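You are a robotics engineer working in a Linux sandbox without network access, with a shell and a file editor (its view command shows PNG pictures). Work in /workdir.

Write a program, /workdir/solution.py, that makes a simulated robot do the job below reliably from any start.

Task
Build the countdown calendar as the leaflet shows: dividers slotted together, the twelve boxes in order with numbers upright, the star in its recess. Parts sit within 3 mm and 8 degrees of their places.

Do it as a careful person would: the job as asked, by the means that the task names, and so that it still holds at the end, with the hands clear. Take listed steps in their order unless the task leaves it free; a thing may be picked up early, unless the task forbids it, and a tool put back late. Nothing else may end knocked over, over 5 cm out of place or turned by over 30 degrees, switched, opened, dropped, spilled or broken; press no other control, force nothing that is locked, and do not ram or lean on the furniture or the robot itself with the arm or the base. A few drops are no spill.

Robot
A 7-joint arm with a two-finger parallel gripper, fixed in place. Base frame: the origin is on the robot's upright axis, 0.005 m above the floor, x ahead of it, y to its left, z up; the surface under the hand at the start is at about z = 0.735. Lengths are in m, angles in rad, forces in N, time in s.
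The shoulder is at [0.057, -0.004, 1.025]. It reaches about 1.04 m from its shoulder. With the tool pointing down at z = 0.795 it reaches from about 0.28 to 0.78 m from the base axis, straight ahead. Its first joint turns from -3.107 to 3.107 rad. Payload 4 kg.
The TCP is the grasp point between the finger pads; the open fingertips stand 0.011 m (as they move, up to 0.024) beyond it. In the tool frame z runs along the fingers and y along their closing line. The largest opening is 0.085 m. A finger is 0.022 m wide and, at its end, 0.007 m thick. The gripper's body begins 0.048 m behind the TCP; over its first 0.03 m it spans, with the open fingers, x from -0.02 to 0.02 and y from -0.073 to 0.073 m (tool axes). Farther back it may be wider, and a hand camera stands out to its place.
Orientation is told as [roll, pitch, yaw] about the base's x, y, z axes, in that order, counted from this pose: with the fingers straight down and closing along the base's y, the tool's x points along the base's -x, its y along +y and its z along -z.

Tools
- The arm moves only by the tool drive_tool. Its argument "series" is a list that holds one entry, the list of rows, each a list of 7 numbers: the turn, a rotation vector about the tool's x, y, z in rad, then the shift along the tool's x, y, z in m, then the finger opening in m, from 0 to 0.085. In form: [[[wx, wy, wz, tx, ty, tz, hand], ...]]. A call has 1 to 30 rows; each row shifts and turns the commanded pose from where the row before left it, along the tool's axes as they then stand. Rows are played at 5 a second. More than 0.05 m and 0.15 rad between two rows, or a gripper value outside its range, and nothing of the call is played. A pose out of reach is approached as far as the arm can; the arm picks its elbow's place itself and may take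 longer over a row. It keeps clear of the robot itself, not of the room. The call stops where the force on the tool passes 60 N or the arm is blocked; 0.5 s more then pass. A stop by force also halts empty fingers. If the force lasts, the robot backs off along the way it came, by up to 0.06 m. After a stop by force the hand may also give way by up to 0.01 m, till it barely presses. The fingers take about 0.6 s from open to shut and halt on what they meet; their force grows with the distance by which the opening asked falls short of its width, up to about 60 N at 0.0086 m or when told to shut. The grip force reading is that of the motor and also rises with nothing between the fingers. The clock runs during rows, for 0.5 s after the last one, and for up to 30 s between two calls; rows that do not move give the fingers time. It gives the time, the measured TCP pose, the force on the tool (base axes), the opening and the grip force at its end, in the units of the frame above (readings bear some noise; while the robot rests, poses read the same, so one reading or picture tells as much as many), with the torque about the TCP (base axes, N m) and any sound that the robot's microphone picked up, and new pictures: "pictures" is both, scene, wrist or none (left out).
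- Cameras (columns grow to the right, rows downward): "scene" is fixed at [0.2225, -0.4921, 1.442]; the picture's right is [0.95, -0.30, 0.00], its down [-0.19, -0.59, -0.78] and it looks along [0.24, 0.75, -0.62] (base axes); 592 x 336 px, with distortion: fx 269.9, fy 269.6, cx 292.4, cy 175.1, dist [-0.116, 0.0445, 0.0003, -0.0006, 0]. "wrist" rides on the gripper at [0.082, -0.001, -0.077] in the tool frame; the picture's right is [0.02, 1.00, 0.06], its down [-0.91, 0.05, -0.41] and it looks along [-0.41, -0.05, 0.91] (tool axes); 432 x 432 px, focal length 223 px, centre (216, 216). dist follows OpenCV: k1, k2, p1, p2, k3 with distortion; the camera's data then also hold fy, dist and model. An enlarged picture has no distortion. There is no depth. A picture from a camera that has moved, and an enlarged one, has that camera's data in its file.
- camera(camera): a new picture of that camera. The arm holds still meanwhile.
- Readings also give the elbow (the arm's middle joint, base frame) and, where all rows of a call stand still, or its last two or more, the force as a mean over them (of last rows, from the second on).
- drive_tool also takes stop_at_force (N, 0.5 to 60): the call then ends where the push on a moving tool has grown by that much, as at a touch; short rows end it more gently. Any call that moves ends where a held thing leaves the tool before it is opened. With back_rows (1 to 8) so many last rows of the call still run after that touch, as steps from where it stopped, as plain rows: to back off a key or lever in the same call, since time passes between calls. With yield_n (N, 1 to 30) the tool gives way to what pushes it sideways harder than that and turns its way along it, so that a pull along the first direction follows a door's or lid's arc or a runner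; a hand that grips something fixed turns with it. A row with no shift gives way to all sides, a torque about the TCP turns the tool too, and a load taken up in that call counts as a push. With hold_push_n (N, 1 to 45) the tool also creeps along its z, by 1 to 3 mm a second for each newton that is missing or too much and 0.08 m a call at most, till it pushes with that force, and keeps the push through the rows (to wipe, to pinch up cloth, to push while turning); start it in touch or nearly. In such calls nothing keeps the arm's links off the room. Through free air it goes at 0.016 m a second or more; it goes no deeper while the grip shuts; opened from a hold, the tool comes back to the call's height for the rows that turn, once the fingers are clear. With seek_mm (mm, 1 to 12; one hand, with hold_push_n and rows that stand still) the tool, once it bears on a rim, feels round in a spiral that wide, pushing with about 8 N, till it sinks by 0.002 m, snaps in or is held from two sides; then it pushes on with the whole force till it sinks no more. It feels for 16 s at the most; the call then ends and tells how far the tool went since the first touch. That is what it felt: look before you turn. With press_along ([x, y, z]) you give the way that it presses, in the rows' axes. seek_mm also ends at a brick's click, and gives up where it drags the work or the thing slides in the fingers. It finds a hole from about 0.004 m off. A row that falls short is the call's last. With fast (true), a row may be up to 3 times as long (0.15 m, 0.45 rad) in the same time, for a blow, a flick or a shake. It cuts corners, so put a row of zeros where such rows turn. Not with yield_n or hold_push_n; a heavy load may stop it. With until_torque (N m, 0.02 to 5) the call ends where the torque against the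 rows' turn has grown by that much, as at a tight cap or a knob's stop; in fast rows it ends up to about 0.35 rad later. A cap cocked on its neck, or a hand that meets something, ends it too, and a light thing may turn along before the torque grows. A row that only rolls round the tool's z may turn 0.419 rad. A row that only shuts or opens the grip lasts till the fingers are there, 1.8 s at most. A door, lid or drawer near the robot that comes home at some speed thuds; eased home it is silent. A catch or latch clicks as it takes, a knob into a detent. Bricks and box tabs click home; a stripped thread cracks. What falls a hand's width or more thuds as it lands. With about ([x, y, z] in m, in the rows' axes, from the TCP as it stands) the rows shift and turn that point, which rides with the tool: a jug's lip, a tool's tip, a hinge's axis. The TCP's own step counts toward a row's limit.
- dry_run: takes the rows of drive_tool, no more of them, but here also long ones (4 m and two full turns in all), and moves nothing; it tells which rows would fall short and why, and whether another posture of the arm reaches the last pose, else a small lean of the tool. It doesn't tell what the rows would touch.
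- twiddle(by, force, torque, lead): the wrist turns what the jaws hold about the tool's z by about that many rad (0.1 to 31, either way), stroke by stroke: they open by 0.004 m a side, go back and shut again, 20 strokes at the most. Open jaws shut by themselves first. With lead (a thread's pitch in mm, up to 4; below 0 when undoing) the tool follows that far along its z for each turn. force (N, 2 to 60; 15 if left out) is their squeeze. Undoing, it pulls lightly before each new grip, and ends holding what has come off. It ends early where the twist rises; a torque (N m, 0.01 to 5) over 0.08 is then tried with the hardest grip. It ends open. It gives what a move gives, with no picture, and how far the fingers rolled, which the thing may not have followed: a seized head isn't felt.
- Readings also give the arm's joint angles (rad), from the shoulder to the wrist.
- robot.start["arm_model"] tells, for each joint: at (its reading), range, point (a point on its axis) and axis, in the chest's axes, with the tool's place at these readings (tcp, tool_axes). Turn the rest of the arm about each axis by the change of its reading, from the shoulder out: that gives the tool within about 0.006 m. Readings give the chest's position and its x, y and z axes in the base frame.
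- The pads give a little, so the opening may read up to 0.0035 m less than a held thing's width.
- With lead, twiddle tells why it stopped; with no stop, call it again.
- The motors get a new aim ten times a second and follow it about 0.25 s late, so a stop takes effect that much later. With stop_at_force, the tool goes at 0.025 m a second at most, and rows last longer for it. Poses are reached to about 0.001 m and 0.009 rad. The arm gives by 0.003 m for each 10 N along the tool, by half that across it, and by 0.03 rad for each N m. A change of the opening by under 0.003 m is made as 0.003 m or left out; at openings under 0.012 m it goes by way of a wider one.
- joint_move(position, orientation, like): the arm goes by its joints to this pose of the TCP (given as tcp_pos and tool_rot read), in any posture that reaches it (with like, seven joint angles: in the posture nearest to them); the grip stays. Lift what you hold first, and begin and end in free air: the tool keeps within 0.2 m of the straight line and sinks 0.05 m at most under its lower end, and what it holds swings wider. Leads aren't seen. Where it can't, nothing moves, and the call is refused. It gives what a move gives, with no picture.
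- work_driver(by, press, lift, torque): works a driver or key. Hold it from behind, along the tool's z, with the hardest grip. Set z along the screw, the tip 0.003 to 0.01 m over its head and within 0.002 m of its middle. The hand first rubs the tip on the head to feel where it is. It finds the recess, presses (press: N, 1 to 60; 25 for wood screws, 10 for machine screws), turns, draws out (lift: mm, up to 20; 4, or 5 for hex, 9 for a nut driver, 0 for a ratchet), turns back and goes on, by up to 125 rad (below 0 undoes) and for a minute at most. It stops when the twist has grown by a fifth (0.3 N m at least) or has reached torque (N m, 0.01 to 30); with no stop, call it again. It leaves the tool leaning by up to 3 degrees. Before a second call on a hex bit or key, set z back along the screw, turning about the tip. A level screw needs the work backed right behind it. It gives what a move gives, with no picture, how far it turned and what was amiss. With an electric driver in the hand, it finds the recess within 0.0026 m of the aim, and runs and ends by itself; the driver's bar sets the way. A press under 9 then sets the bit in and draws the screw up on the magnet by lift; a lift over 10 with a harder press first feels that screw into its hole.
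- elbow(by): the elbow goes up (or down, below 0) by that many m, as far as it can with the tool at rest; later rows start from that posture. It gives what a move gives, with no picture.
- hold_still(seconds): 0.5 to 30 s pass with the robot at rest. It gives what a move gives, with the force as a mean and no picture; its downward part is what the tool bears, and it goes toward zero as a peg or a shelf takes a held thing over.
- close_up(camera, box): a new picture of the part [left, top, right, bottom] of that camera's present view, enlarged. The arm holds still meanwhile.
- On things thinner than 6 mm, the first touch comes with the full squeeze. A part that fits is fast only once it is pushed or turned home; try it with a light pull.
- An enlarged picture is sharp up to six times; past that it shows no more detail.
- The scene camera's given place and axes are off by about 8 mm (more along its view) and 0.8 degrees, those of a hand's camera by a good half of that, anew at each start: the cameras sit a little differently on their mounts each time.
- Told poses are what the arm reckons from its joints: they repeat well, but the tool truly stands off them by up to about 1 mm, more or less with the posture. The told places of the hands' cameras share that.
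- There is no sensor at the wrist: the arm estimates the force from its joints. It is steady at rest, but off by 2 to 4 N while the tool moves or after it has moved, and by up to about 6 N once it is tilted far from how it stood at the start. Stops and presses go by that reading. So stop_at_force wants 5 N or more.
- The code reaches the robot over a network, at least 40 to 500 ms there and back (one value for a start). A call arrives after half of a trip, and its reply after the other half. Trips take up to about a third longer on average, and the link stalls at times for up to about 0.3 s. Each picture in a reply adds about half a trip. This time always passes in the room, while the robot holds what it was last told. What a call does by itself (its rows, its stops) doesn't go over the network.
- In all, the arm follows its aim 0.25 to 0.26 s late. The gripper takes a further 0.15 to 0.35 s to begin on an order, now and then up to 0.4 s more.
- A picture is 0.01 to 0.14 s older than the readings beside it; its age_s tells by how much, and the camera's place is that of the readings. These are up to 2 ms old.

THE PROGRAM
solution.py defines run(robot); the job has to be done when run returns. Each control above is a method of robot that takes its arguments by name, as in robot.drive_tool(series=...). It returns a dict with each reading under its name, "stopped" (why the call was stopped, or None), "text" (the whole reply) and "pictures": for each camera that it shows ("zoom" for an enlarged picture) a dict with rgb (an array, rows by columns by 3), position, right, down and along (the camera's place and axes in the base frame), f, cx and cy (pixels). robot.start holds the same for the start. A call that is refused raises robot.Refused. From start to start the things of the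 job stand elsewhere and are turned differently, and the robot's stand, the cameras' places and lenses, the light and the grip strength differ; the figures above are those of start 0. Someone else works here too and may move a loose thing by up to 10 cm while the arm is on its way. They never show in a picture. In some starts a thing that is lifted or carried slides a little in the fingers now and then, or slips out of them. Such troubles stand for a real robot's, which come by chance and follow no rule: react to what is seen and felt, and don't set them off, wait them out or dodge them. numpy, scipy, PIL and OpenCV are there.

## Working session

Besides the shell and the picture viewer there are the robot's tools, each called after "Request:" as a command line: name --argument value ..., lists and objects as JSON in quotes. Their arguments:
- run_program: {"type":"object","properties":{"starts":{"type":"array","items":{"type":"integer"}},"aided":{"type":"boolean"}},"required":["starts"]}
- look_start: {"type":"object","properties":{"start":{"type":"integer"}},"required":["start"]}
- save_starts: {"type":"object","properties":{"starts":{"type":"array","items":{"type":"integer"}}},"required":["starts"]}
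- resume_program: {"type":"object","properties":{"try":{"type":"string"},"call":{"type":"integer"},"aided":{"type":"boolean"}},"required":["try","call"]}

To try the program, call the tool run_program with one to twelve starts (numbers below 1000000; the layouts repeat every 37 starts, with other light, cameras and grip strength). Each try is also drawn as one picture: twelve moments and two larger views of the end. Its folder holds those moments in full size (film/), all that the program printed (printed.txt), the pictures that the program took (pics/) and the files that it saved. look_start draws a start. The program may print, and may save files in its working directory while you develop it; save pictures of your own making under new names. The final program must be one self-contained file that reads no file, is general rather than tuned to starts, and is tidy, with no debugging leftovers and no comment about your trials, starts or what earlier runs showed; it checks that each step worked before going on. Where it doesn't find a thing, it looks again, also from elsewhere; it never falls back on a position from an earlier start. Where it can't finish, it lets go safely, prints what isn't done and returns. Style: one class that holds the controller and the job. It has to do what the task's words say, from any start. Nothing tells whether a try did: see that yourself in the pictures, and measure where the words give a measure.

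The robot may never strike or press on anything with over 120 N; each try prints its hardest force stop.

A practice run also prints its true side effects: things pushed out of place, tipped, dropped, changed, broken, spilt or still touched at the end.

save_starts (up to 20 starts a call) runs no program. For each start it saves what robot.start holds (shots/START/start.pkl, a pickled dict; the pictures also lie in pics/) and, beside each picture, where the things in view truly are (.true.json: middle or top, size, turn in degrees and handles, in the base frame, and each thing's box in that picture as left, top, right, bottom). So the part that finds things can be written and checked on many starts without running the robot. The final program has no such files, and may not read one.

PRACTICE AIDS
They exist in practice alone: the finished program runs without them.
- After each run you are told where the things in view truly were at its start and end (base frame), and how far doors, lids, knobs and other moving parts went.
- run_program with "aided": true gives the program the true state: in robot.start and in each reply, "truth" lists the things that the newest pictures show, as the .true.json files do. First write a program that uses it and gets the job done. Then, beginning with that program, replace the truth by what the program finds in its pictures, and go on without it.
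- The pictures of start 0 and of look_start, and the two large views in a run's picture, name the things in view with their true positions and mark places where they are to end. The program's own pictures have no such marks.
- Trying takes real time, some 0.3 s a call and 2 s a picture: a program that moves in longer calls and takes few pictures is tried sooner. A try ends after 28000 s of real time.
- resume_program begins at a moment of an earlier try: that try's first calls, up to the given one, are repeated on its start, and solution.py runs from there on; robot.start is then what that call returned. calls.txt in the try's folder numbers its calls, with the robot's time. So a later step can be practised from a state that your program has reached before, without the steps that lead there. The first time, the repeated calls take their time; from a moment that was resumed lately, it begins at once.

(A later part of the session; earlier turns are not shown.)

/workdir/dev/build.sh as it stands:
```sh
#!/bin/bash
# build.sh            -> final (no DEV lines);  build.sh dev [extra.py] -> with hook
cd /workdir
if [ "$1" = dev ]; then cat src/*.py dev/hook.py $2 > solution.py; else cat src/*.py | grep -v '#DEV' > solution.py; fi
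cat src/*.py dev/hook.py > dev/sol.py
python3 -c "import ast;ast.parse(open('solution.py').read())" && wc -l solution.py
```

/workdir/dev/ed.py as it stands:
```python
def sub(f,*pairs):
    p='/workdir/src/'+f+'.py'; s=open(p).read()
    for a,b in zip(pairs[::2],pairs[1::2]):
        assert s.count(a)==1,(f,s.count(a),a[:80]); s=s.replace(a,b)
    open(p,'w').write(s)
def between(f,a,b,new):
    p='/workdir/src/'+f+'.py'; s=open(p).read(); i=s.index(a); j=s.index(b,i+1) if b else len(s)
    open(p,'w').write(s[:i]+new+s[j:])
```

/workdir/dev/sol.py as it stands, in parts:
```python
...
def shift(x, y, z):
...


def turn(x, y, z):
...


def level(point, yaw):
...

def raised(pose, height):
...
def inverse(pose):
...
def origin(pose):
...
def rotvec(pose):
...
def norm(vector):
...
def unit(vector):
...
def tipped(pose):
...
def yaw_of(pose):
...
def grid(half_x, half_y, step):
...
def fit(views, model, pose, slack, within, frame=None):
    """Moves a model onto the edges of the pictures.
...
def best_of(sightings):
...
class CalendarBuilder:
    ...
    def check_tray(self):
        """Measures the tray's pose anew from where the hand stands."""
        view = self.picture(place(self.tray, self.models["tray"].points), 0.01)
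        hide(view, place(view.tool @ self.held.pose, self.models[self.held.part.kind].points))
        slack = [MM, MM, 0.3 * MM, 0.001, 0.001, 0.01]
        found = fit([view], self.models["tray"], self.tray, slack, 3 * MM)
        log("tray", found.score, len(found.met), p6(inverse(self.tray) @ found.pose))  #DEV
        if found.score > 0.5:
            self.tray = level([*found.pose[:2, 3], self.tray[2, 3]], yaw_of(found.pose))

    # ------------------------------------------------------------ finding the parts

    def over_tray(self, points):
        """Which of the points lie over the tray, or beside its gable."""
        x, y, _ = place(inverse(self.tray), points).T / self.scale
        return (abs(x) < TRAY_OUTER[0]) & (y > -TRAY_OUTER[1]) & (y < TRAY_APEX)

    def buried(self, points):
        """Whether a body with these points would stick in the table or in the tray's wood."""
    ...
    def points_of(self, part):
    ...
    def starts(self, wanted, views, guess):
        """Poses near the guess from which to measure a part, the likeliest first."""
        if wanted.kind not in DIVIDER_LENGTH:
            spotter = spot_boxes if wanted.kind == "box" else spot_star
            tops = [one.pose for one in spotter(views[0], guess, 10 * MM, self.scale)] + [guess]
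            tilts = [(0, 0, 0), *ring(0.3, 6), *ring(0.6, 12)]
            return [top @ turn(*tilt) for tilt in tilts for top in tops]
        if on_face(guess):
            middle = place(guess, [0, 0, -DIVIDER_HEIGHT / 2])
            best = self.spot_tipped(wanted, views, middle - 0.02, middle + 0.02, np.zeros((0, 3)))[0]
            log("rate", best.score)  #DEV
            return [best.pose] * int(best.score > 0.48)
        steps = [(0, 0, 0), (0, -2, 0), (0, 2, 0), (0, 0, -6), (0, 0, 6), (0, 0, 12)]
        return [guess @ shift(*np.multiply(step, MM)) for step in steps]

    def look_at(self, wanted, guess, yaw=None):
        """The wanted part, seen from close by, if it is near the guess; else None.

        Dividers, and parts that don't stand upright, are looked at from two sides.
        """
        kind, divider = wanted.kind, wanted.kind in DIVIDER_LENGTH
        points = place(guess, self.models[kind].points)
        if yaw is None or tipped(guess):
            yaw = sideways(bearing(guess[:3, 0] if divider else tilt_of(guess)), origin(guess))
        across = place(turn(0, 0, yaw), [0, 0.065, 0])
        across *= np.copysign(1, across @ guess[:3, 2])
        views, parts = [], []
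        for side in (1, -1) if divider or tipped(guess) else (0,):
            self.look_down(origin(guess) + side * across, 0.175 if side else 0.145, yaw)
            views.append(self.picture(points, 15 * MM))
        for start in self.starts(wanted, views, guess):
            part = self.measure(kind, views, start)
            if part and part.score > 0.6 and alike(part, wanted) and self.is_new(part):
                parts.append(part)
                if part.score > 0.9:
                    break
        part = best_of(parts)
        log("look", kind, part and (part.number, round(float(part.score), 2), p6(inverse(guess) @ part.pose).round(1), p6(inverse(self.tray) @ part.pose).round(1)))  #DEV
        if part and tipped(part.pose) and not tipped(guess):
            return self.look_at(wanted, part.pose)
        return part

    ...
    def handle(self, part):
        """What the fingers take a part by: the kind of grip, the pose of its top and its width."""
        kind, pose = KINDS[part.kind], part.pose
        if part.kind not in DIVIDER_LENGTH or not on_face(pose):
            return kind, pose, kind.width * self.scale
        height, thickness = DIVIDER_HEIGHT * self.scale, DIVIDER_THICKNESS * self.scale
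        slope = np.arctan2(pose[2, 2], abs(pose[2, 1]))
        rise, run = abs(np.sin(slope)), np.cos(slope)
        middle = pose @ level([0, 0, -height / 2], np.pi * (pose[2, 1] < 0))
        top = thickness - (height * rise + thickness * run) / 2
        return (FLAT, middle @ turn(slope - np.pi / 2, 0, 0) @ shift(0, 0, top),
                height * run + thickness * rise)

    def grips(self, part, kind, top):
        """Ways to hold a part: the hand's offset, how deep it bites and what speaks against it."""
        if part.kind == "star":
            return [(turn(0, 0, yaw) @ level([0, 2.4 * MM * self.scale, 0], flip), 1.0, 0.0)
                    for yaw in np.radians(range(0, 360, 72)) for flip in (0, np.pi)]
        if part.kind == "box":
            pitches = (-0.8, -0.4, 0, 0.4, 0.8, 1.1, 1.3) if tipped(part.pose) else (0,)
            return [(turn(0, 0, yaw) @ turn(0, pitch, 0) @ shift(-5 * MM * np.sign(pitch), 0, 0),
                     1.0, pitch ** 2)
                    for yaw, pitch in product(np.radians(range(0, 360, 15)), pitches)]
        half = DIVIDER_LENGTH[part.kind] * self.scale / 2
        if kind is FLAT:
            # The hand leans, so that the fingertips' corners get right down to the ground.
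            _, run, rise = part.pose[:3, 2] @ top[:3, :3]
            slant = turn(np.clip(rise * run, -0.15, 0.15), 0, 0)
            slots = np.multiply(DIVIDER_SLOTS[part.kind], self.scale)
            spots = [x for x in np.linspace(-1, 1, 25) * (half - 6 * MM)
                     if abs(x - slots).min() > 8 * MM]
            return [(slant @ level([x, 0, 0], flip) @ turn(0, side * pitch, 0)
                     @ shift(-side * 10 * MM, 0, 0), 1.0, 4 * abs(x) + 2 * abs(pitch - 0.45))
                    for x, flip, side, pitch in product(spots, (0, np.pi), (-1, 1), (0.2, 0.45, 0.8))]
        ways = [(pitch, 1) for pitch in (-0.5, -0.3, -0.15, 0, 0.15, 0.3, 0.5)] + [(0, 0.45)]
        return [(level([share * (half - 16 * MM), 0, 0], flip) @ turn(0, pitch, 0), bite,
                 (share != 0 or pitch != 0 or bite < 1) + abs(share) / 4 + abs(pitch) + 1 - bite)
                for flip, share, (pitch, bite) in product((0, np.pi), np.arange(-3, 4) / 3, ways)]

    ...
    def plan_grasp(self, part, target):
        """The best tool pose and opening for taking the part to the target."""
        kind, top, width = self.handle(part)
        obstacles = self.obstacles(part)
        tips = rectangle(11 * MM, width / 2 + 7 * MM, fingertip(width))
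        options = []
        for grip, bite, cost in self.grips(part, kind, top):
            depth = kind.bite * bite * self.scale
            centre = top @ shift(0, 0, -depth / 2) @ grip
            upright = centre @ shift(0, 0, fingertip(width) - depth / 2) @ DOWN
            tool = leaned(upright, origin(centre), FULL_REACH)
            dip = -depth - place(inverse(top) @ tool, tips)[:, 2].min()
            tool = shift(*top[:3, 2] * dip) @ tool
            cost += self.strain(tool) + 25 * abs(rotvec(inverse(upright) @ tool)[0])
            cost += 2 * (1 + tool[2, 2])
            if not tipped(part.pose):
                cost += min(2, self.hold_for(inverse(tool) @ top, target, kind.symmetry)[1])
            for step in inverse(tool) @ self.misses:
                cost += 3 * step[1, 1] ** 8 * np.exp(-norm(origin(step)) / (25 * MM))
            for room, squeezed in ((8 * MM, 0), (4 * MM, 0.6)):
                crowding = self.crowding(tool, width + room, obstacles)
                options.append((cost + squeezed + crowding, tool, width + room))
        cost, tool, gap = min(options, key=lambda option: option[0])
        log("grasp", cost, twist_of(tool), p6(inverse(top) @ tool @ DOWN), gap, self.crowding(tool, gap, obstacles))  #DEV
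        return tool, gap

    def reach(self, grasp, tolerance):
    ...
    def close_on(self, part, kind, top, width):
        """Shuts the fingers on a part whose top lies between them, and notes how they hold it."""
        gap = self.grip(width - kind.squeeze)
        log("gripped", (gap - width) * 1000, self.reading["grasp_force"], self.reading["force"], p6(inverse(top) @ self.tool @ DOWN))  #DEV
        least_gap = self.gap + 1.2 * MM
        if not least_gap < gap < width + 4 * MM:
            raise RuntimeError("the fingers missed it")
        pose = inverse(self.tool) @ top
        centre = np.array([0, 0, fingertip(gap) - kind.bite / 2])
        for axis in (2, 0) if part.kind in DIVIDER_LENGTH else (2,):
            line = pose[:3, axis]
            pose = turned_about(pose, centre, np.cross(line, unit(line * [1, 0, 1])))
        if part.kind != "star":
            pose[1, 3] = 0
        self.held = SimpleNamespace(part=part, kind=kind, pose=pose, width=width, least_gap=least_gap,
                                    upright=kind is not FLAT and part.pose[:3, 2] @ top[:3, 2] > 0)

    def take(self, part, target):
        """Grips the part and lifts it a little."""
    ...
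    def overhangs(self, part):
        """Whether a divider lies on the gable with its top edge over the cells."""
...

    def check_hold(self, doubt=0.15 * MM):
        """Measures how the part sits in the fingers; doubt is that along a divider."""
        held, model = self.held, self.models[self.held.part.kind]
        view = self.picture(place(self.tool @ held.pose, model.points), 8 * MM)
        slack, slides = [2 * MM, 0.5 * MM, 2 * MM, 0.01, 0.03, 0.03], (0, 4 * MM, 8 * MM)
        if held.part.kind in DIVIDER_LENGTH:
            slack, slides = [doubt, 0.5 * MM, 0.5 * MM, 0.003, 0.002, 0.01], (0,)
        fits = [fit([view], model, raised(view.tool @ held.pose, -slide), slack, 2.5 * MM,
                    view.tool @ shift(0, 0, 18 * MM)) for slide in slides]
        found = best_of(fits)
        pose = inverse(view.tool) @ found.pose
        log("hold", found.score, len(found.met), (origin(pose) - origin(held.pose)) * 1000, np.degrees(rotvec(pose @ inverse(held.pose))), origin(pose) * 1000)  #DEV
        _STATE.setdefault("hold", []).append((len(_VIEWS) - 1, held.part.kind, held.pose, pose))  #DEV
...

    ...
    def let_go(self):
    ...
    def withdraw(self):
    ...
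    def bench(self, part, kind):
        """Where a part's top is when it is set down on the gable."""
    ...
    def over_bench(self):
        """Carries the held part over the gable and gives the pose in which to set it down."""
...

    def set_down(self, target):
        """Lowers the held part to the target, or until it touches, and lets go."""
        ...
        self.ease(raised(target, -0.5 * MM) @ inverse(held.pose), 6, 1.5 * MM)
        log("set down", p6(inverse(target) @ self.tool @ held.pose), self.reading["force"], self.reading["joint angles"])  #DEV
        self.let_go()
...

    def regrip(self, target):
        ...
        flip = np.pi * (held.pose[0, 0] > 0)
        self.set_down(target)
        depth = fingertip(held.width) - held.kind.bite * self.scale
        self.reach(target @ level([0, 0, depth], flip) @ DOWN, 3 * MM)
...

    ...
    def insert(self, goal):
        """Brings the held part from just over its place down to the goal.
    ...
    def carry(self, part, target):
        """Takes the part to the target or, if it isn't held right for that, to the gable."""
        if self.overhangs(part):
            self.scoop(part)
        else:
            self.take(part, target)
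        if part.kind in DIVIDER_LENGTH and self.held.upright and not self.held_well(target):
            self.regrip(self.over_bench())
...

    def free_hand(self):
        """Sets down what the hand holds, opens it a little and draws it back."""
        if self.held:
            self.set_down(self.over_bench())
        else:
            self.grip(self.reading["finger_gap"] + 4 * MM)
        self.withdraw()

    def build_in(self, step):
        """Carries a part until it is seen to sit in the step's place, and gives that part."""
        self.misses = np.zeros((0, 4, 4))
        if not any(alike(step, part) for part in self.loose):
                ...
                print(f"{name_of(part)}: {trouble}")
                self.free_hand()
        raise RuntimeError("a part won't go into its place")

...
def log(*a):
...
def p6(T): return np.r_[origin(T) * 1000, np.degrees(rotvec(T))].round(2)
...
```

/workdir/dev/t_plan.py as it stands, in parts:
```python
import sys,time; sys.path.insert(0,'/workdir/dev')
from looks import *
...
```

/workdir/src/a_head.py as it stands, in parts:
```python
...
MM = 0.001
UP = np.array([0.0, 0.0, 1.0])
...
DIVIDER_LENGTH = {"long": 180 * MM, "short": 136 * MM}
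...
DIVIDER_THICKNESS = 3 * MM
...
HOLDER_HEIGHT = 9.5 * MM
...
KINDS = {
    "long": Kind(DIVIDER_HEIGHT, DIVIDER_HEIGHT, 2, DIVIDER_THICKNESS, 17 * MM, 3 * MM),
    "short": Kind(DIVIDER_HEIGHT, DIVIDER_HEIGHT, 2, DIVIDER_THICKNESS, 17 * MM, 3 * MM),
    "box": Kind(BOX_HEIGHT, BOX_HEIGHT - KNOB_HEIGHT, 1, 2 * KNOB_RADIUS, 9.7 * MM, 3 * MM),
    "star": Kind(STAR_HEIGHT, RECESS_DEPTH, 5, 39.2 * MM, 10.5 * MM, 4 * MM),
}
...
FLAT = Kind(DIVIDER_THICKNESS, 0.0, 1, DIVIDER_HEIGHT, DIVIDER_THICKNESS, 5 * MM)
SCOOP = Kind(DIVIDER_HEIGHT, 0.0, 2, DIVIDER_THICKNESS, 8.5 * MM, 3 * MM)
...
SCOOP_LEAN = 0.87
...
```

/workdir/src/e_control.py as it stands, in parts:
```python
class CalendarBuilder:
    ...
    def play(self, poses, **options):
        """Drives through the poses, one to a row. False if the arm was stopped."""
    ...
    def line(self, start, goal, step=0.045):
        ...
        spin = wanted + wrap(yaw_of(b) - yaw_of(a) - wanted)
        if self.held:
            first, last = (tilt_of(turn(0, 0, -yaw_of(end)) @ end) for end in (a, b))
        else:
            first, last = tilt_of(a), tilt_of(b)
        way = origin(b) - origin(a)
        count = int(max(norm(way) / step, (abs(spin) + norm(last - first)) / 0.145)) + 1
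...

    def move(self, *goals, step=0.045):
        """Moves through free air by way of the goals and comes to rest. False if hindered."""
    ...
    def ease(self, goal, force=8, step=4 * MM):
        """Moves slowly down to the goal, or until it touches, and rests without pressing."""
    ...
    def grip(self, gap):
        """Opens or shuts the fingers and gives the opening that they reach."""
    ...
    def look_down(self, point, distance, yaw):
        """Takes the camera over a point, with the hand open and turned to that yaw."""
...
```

```bash
cd /workdir && cp -r src /tmp/src_ctx6 && cat > /tmp/e.py <<'EOF'
import sys; sys.path.insert(0,'/workdir/dev')
from ed import *
between('f_find','        slack = [MM, MM, 0.3 * MM','    # ------------------------------------------------------------ finding',
'''        slack = [MM, MM, 0.3 * MM, 0.001, 0.001, 0.01]
        found = best_of(fit([view], self.models["tray"], self.tray, slack, within * MM)
                        for within in (3, 7, 15))
        log("tray", found.score, len(found.met), p6(inverse(self.tray) @ found.pose))  #DEV
        if found.score > 0.5:
            tray = level([*found.pose[:2, 3], self.tray[2, 3]], yaw_of(found.pose))
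            for part in self.placed.values():
                part.pose = tray @ inverse(self.tray) @ part.pose
            self.tray = tray

''')
sub('f_find','best.score > 0.48','best.score > 0.42',
'''        for side in (1, -1) if divider or tipped(guess) else (0,):
            self.look_down(origin(guess) + side * across, 0.175 if side else 0.145, yaw)
''','''        sides = (1, 0, -1) if tipped(guess) else (1, -1) if divider else (0,)
        for side in sides:
            self.look_down(origin(guess) + side * across, 0.175 if any(sides) else 0.145, yaw)
''','are looked at from two sides.','are looked at from several sides.')
between('g_job','        slope = np.arctan2(pose[2, 2], abs(pose[2, 1]))','    def grips',
'''        slope = np.arctan2(pose[2, 2], abs(pose[2, 1]))
        middle = (pose @ level([0, 0, -height / 2], np.pi * (pose[2, 1] < 0))
                  @ turn(slope - np.pi / 2, 0, 0))
        off = inverse(self.bench(part, FLAT)) @ middle
        if abs(slope) > 0.3:
            middle, slope = middle @ turn(0, 0, np.pi * (slope < 0)), abs(slope)
            lean = np.clip(SCOOP_LEAN - slope, 0, 0.35)
        elif norm(rotvec(off)) < 0.12 and (abs(origin(off)) < [10 * MM, 2.5 * MM, 4 * MM]).all():
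            lean = SCOOP_LEAN
        else:
            rise, run = abs(np.sin(slope)), np.cos(slope)
            top = thickness - (height * rise + thickness * run) / 2
            return FLAT, middle @ shift(0, 0, top), height * run + thickness * rise
        edge = middle @ turn(-slope, 0, 0) @ shift(0, -height / 2, -thickness / 2)
        width = (thickness + SCOOP.bite * self.scale * np.cos(slope + lean)) / np.sin(slope + lean)
        return SCOOP, edge @ turn(slope + lean, 0, 0) @ shift(0, width / 2, 0), width

''')
sub('g_job','def grips(self, part, kind, top):','def grips(self, part, kind):','self.grips(part, kind, top)','self.grips(part, kind)',
'''            _, run, rise = part.pose[:3, 2] @ top[:3, :3]
            slant = turn(np.clip(rise * run, -0.15, 0.15), 0, 0)
''','',
'''            return [(slant @ level([x, 0, 0], flip) @ turn(0, side * pitch, 0)
                     @ shift(-side * 10 * MM, 0, 0), 1.0, 4 * abs(x) + 2 * abs(pitch - 0.45))
                    for x, flip, side, pitch in product(spots, (0, np.pi), (-1, 1), (0.2, 0.45, 0.8))]
''','''            return [(level([x, 0, 0], flip) @ turn(0, side * pitch, 0) @ shift(-side * 0.01, 0, 0),
                     1.0, 4 * abs(x) + 2 * abs(pitch - 0.45))
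                    for x, flip, side in product(spots, (0, np.pi), (-1, 1))
                    for pitch in (0.2, 0.45, 0.8)]
        if kind is SCOOP:
            return [(level([x, 0, 0], flip), 1.0, 10 * abs(x))
                    for x in np.linspace(-1, 1, 45) * (half + 2 * MM) for flip in (0, np.pi)]
''','least_gap = self.gap + 1.2 * MM','least_gap = max(width - 0.6 * kind.squeeze, 1.2 * MM)')
between('g_job','        if kind is FLAT:\n            # The fingertips feel','    def check_hold',
'''        if kind in (FLAT, SCOOP):
            # The fingertips feel for the ground or the divider's face and close in light touch.
            self.reach(grasp @ shift(0, 0, 2.5 * MM), 6 * MM)
            log("ground", kind is SCOOP, p6(inverse(grasp) @ self.tool), self.reading["force"])  #DEV
            self.play([raised(self.aim, -MM)] * 2)
            if kind is SCOOP or self.grip(width - kind.squeeze) < width - 2 * MM:
                top = self.scoop(top @ shift(0, 0, SCOOP.bite - kind.bite))
                kind, width = KINDS[part.kind], DIVIDER_THICKNESS * self.scale
        else:
            self.reach(grasp, 2 * MM)
            if self.tool[2, 3] < grasp[2, 3] - MM:
                self.move(raised(self.aim, 1.2 * MM))
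        self.close_on(part, kind, top, width)
        if not self.move(raised(self.aim, 12 * MM), step=6.5 * MM):
            raise RuntimeError("it is stuck")
        self.misses = self.misses[:-1]

    def scoop(self, top):
        """Pinches a slanting divider's edge and lifts it until it hangs between the pads."""
        in_hand = inverse(self.tool) @ top
        self.grip(0)
        log("pinched", self.reading["force"], self.reading["finger_gap"])  #DEV
        self.move(raised(self.aim, 20 * MM), step=4 * MM)
        return self.tool @ in_hand

''')
between('g_job','    def set_down(self, target):','        log("set down"','''    def set_down(self, target, beyond=0.5 * MM):
        """Lowers the held part so far beyond the target, or until it touches, and lets go."""
        held, part = self.held, self.held.part
        self.ease(raised(target, -beyond) @ inverse(held.pose), 6, 1.5 * MM)
''')
sub('g_job','''        self.set_down(target)
        depth''','''        self.set_down(target, 20 * MM)
        depth''')
between('g_job','    def free_hand(self):','    def build_in','''    def free_hand(self):
        """Sets down what the hand holds, on the gable if it can, opens it and draws it back."""
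        with suppress(RuntimeError):
            if self.held:
                self.set_down(self.over_bench())
        if self.held:
            self.set_down(self.aim @ self.held.pose, self.aim[2, 3] - self.mat)
        self.grip(self.reading["finger_gap"] + 4 * MM)
        self.withdraw()

''')
sub('g_job','''                if self.held:
                    self.ease(raised(self.aim, self.mat - self.aim[2, 3]), 6)
                    self.let_go()
                self.withdraw()
''','''                self.free_hand()
''')
between('g_job','        if self.overhangs(part):','        if part.kind in DIVIDER_LENGTH and self.held.upright','        self.take(part, target)\n')
EOF
python3 /tmp/e.py && dev/build.sh && cat dev/looks.py | head -40 && python3 dev/t_plan.py 029_95:263 029_86:321 029_93:178 029_93:258 028_86:412 021_93:108
```

```text
1616 solution.py
# looks.py prefix cols scale start:call[,call] : draws the pose that look_at logged at that call on its views
import sys,re; sys.path.insert(0,'/workdir/dev')
from load import *
def logged(d,call):
    for l in open(d+'/log.txt'):
        if l.startswith(f'[{call}] look'):
            kind=l.split()[2]; a=re.findall(r'array\(\[(.*?)\]',l)
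            if not a: return kind,None,0
            p=np.array(a[1].split(','),float); return kind,shift(*p[:3]*MM)@turn(*np.radians(p[3:])),float(l.split(',')[1])
if __name__=='__main__':
    ims=[]
    for a in sys.argv[4:]:
        k,cs=a.split(':'); d=f'/workdir/runs/{sys.argv[1]}_start{k}'; R,vs=load(d); b=builder(R)
        for c in map(int,cs.split(',')):
            kind,T,s=logged(d,c); m=b.models[kind]
            if T is not None: print(k,c,s,'mid',(place(T,[0,0,-0.015*b.scale])*1000).round(1),'slope',np.degrees(np.arctan2(T[2,2],abs(T[2,1]))).round(),'world',place(b.tray@T,[0,0,-0.015*b.scale]).round(4))
            for v in vs:
                if c-2<=v.call<=c and 'look_at' in v.by:
                    im=cv2.resize(bgr(v.rgb),None,fx=2,fy=2,interpolation=cv2.INTER_CUBIC)
                    if T is not None:
                        e=find_edges(v,m,b.tray@T,3); im=draw(v,place(b.tray@T,m.points[e.sought]),im,(255,0,0))
                    cv2.putText(im,f"{k}:{v.call}",(4,40),0,1.3,(255,255,255),3); ims.append(im)
    mont(ims,int(sys.argv[2]),'/workdir/view/m.png',float(sys.argv[3]))
029_95:263 [0] grasp 1.717 -1.14 [ 57.03   0.    15.54  -0.     0.   180.  ] 0.02095 0.8954
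029_86:321 [0] grasp 11.11 -1.446 [ 67.33   6.59  19.67 -19.31   2.42  -0.75] 0.0223 1.811
029_93:178 [0] grasp 3.373 -1.337 [-62.39   0.    16.08  -0.    -0.   180.  ] 0.02131 2.449
029_93:258 [0] grasp 4.985 1.459 [-23.77   0.    16.07   0.     0.    -0.  ] 0.01842 0.1792
028_86:412 [0] grasp 6.123 -1.423 [ 49.01   4.3   18.35 -12.46   1.86  -0.5 ] 0.01852 0
021_93:108 [0] grasp 1.486 -1.334 [-59.41  -0.    16.08   0.     0.   180.  ] 0.02078 0.5931
```

View /workdir/view/m.png

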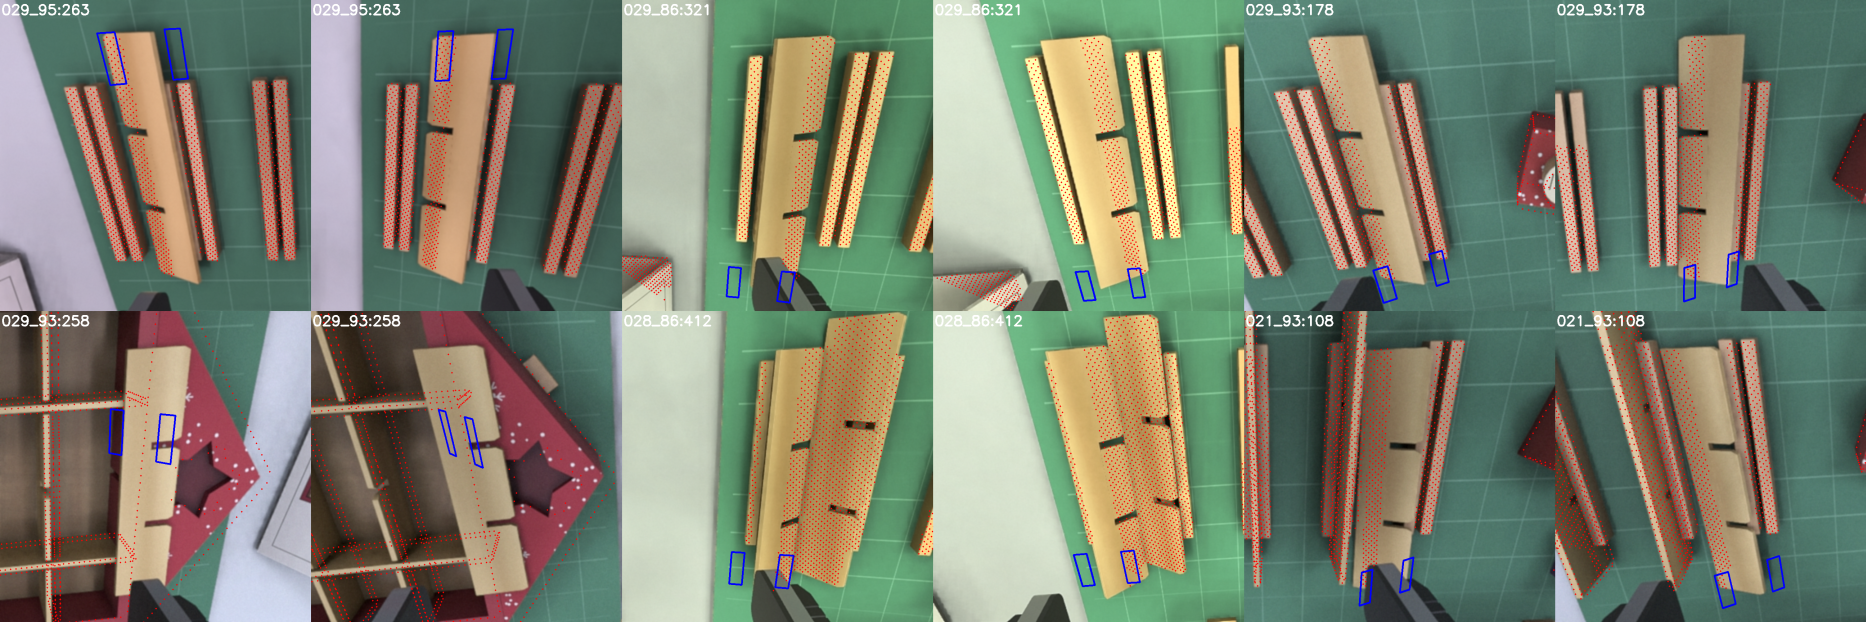

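```bash
cd /workdir && cat > /tmp/e.py <<'EOF'
import sys; sys.path.insert(0,'/workdir/dev')
from ed import *
between('g_job','            _, top, width = self.handle(part)\n            rails','            wooden = ',
'''            own, across = self.points_of(part), unit(np.cross(UP, part.pose[:3, 0]))
            middle = [*own.mean(0)[:2], self.mat + HOLDER_HEIGHT]
            rails = grid(0.1, 0.1, 2 * MM).reshape(-1, 3) + middle
            beside = abs((rails - middle) @ across) > np.ptp(own @ across) / 2 + 2 * MM
''')
EOF
python3 /tmp/e.py && dev/build.sh && python3 dev/t_plan.py 029_95:263 029_86:321 029_93:178 029_93:258 028_86:412 021_93:108
```

```text
1617 solution.py
029_95:263 [0] grasp 0.8215 -1.14 [ 57.03   0.    15.54  -0.     0.   180.  ] 0.02095 0
029_86:321 [0] grasp 9.126 -1.429 [ 52.35   6.58  19.72 -19.27   2.75  -0.87] 0.0223 0
029_93:178 [0] grasp 0.8146 -1.135 [ 56.45  -0.    16.08  -0.    -0.   180.  ] 0.02131 0
029_93:258 [0] grasp 4.985 1.459 [-23.77   0.    16.07   0.     0.    -0.  ] 0.01842 0.1792
028_86:412 [0] grasp 6.123 -1.423 [ 49.01   4.3   18.35 -12.46   1.86  -0.5 ] 0.01852 0
021_93:108 [0] grasp 0.7065 -1.301 [-41.58   0.    16.08   0.     0.   180.  ] 0.02078 0
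```

View /workdir/view/m.png

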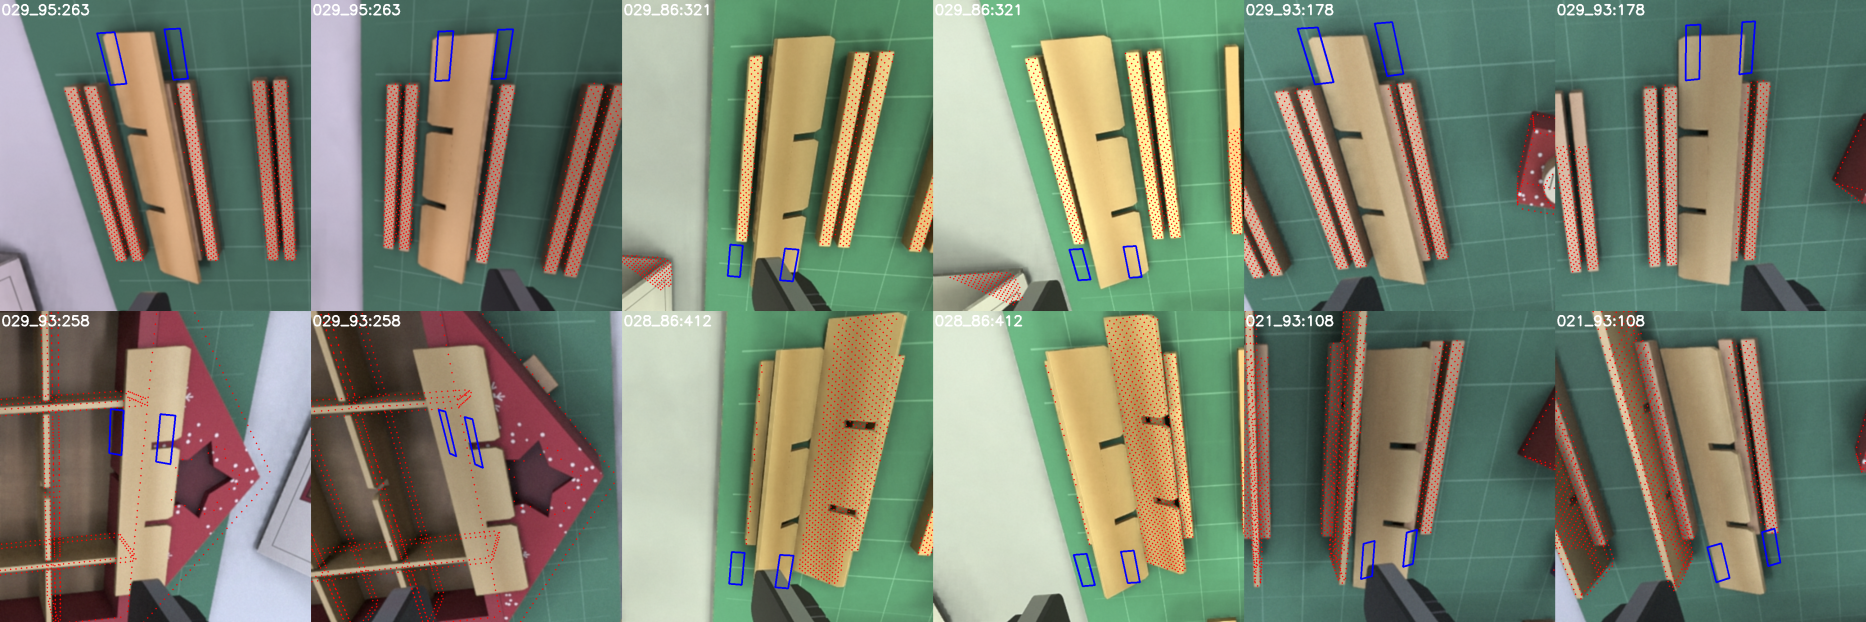

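```bash
cd /workdir && (cat dev/x_drop.py; echo '_P={"long":0.3,"short":0.8,"box":0,"star":0}; _STATE["until"]=5') > /tmp/xd.py; dev/build.sh dev /tmp/xd.py
```

```text
1709 solution.py
```

Request:
run_program --starts '[86,93,95]'

```text
start 86: the program ran to its end; ended at 779 s after 395 calls; force stops 0; side effects: none; picture: runs/030_start86/film.png
truly, at the start (base frame, m): long divider middle [0.426, 0.616, 0.767], turned 132.0 degrees; long divider middle [0.446, 0.634, 0.767], turned 129.0 degrees; short divider middle [0.667, 0.255, 0.767], turned 129.0 degrees; short divider middle [0.7, 0.282, 0.767], turned 129.0 degrees; short divider middle [0.715, 0.31, 0.767], turned 133.0 degrees; green countdown box middle [0.632, 0.14, 0.773], turned 107.0 degrees; white countdown box middle [0.329, 0.608, 0.773], turned 71.0 degrees; gold countdown box middle [0.824, 0.196, 0.773], turned -92.0 degrees; pink countdown box middle [0.574, 0.172, 0.773], turned 132.0 degrees; blue countdown box middle [0.382, 0.352, 0.773], turned -154.0 degrees; red countdown box middle [0.598, 0.277, 0.773], turned -67.0 degrees; teal countdown box middle [0.24, 0.69, 0.767], turned 64.0 degrees; cream countdown box middle [0.272, 0.458, 0.773], turned -3.0 degrees; yellow countdown box middle [0.473, 0.257, 0.773], turned 78.0 degrees; purple countdown box middle [0.41, 0.523, 0.773], turned -89.0 degrees; silver countdown box middle [0.618, 0.212, 0.773], turned 107.0 degrees
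truly, at the end (base frame, m): long divider middle [0.524, 0.414, 0.771], turned 129.0 degrees; long divider middle [0.491, 0.387, 0.771], turned 129.0 degrees; short divider middle [0.482, 0.433, 0.771], turned -141.0 degrees; short divider middle [0.508, 0.4, 0.771], turned -141.0 degrees; short divider middle [0.535, 0.368, 0.771], turned 39.0 degrees; green countdown box middle [0.632, 0.14, 0.773], turned 107.0 degrees; white countdown box middle [0.329, 0.608, 0.773], turned 71.0 degrees; gold countdown box middle [0.825, 0.197, 0.773], turned -92.0 degrees; pink countdown box middle [0.575, 0.172, 0.773], turned 132.0 degrees; blue countdown box middle [0.383, 0.353, 0.773], turned -154.0 degrees; red countdown box middle [0.599, 0.278, 0.773], turned -67.0 degrees; teal countdown box middle [0.24, 0.69, 0.767], turned 64.0 degrees; cream countdown box middle [0.272, 0.458, 0.773], turned -3.0 degrees; yellow countdown box middle [0.474, 0.258, 0.773], turned 78.0 degrees; purple countdown box middle [0.411, 0.523, 0.773], turned -89.0 degrees; silver countdown box middle [0.619, 0.212, 0.773], turned 107.0 degrees

start 93: the program ran to its end; ended at 440 s after 240 calls; force stops 0; side effects: none; picture: runs/030_start93/film.png
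truly, at the start (base frame, m): long divider middle [0.393, 0.604, 0.767], turned 131.0 degrees; long divider middle [0.454, 0.632, 0.767], turned 128.0 degrees; short divider middle [0.667, 0.268, 0.767], turned 130.0 degrees; short divider middle [0.686, 0.291, 0.767], turned 131.0 degrees; short divider middle [0.718, 0.318, 0.767], turned 131.0 degrees; green countdown box middle [0.568, 0.149, 0.772], turned 125.0 degrees; white countdown box middle [0.415, 0.307, 0.772], turned 5.0 degrees; gold countdown box middle [0.309, 0.594, 0.772], turned 98.0 degrees; pink countdown box middle [0.336, 0.39, 0.772], turned -136.0 degrees; blue countdown box middle [0.392, 0.497, 0.772], turned 17.0 degrees; red countdown box middle [0.603, 0.213, 0.772], turned 114.0 degrees; teal countdown box middle [0.174, 0.516, 0.77], turned -37.0 degrees; cream countdown box middle [0.816, 0.276, 0.767], turned 58.0 degrees; yellow countdown box middle [0.285, 0.532, 0.772], turned -123.0 degrees; purple countdown box middle [0.533, 0.243, 0.772], turned -55.0 degrees; silver countdown box middle [0.324, 0.457, 0.772], turned 103.0 degrees
truly, at the end (base frame, m): long divider middle [0.512, 0.417, 0.77], turned 131.0 degrees; long divider middle [0.481, 0.39, 0.77], turned 131.0 degrees; short divider middle [0.497, 0.403, 0.77], turned -139.0 degrees; short divider middle [0.47, 0.434, 0.77], turned -139.0 degrees; short divider middle [0.524, 0.373, 0.77], turned -139.0 degrees; green countdown box middle [0.572, 0.151, 0.772], turned 125.0 degrees; white countdown box middle [0.418, 0.308, 0.772], turned 5.0 degrees; gold countdown box middle [0.311, 0.595, 0.772], turned 98.0 degrees; pink countdown box middle [0.339, 0.391, 0.772], turned -135.0 degrees; blue countdown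 box middle [0.394, 0.498, 0.772], turned 17.0 degrees; red countdown box middle [0.607, 0.216, 0.772], turned 114.0 degrees; teal countdown box middle [0.176, 0.515, 0.769], turned -38.0 degrees; cream countdown box middle [0.824, 0.281, 0.767], turned 46.0 degrees; yellow countdown box middle [0.287, 0.532, 0.772], turned -123.0 degrees; purple countdown box middle [0.537, 0.245, 0.772], turned -54.0 degrees; silver countdown box middle [0.327, 0.457, 0.772], turned 104.0 degrees

start 95: the program ran to its end; ended at 547 s after 300 calls; force stops 0; side effects: none; picture: runs/030_start95/film.png
truly, at the start (base frame, m): long divider middle [0.271, 0.703, 0.764], turned 145.0 degrees; long divider middle [0.302, 0.748, 0.764], turned 145.0 degrees; short divider middle [0.634, 0.423, 0.764], turned 145.0 degrees; short divider middle [0.673, 0.466, 0.764], turned 147.0 degrees; short divider middle [0.679, 0.486, 0.764], turned 145.0 degrees; green countdown box middle [0.474, 0.356, 0.77], turned 175.0 degrees; white countdown box middle [0.225, 0.612, 0.77], turned 88.0 degrees; gold countdown box middle [0.652, 0.331, 0.77], turned -117.0 degrees; pink countdown box middle [0.29, 0.561, 0.77], turned 144.0 degrees; blue countdown box middle [0.651, 0.209, 0.77], turned -6.0 degrees; red countdown box middle [0.405, 0.395, 0.77], turned 177.0 degrees; teal countdown box middle [0.087, 0.683, 0.77], turned -134.0 degrees; cream countdown box middle [0.27, 0.501, 0.77], turned 176.0 degrees; yellow countdown box middle [0.182, 0.557, 0.77], turned 121.0 degrees; purple countdown box middle [0.057, 0.592, 0.77], turned 123.0 degrees; silver countdown box middle [0.546, 0.305, 0.77], turned -94.0 degrees
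truly, at the end (base frame, m): long divider middle [0.442, 0.539, 0.768], turned 145.0 degrees; long divider middle [0.417, 0.502, 0.768], turned -35.0 degrees; short divider middle [0.393, 0.545, 0.768], turned -125.0 degrees; short divider middle [0.429, 0.521, 0.768], turned -125.0 degrees; short divider middle [0.465, 0.495, 0.768], turned 55.0 degrees; green countdown box middle [0.474, 0.356, 0.77], turned 175.0 degrees; white countdown box middle [0.225, 0.612, 0.77], turned 88.0 degrees; gold countdown box middle [0.652, 0.33, 0.77], turned -117.0 degrees; pink countdown box middle [0.29, 0.561, 0.77], turned 144.0 degrees; blue countdown box middle [0.65, 0.208, 0.77], turned -6.0 degrees; red countdown box middle [0.405, 0.395, 0.77], turned 176.0 degrees; teal countdown box middle [0.087, 0.683, 0.77], turned -134.0 degrees; cream countdown box middle [0.27, 0.501, 0.77], turned 176.0 degrees; yellow countdown box middle [0.182, 0.557, 0.77], turned 121.0 degrees; purple countdown box middle [0.057, 0.592, 0.77], turned 122.0 degrees; silver countdown box middle [0.545, 0.305, 0.77], turned -94.0 degrees
```

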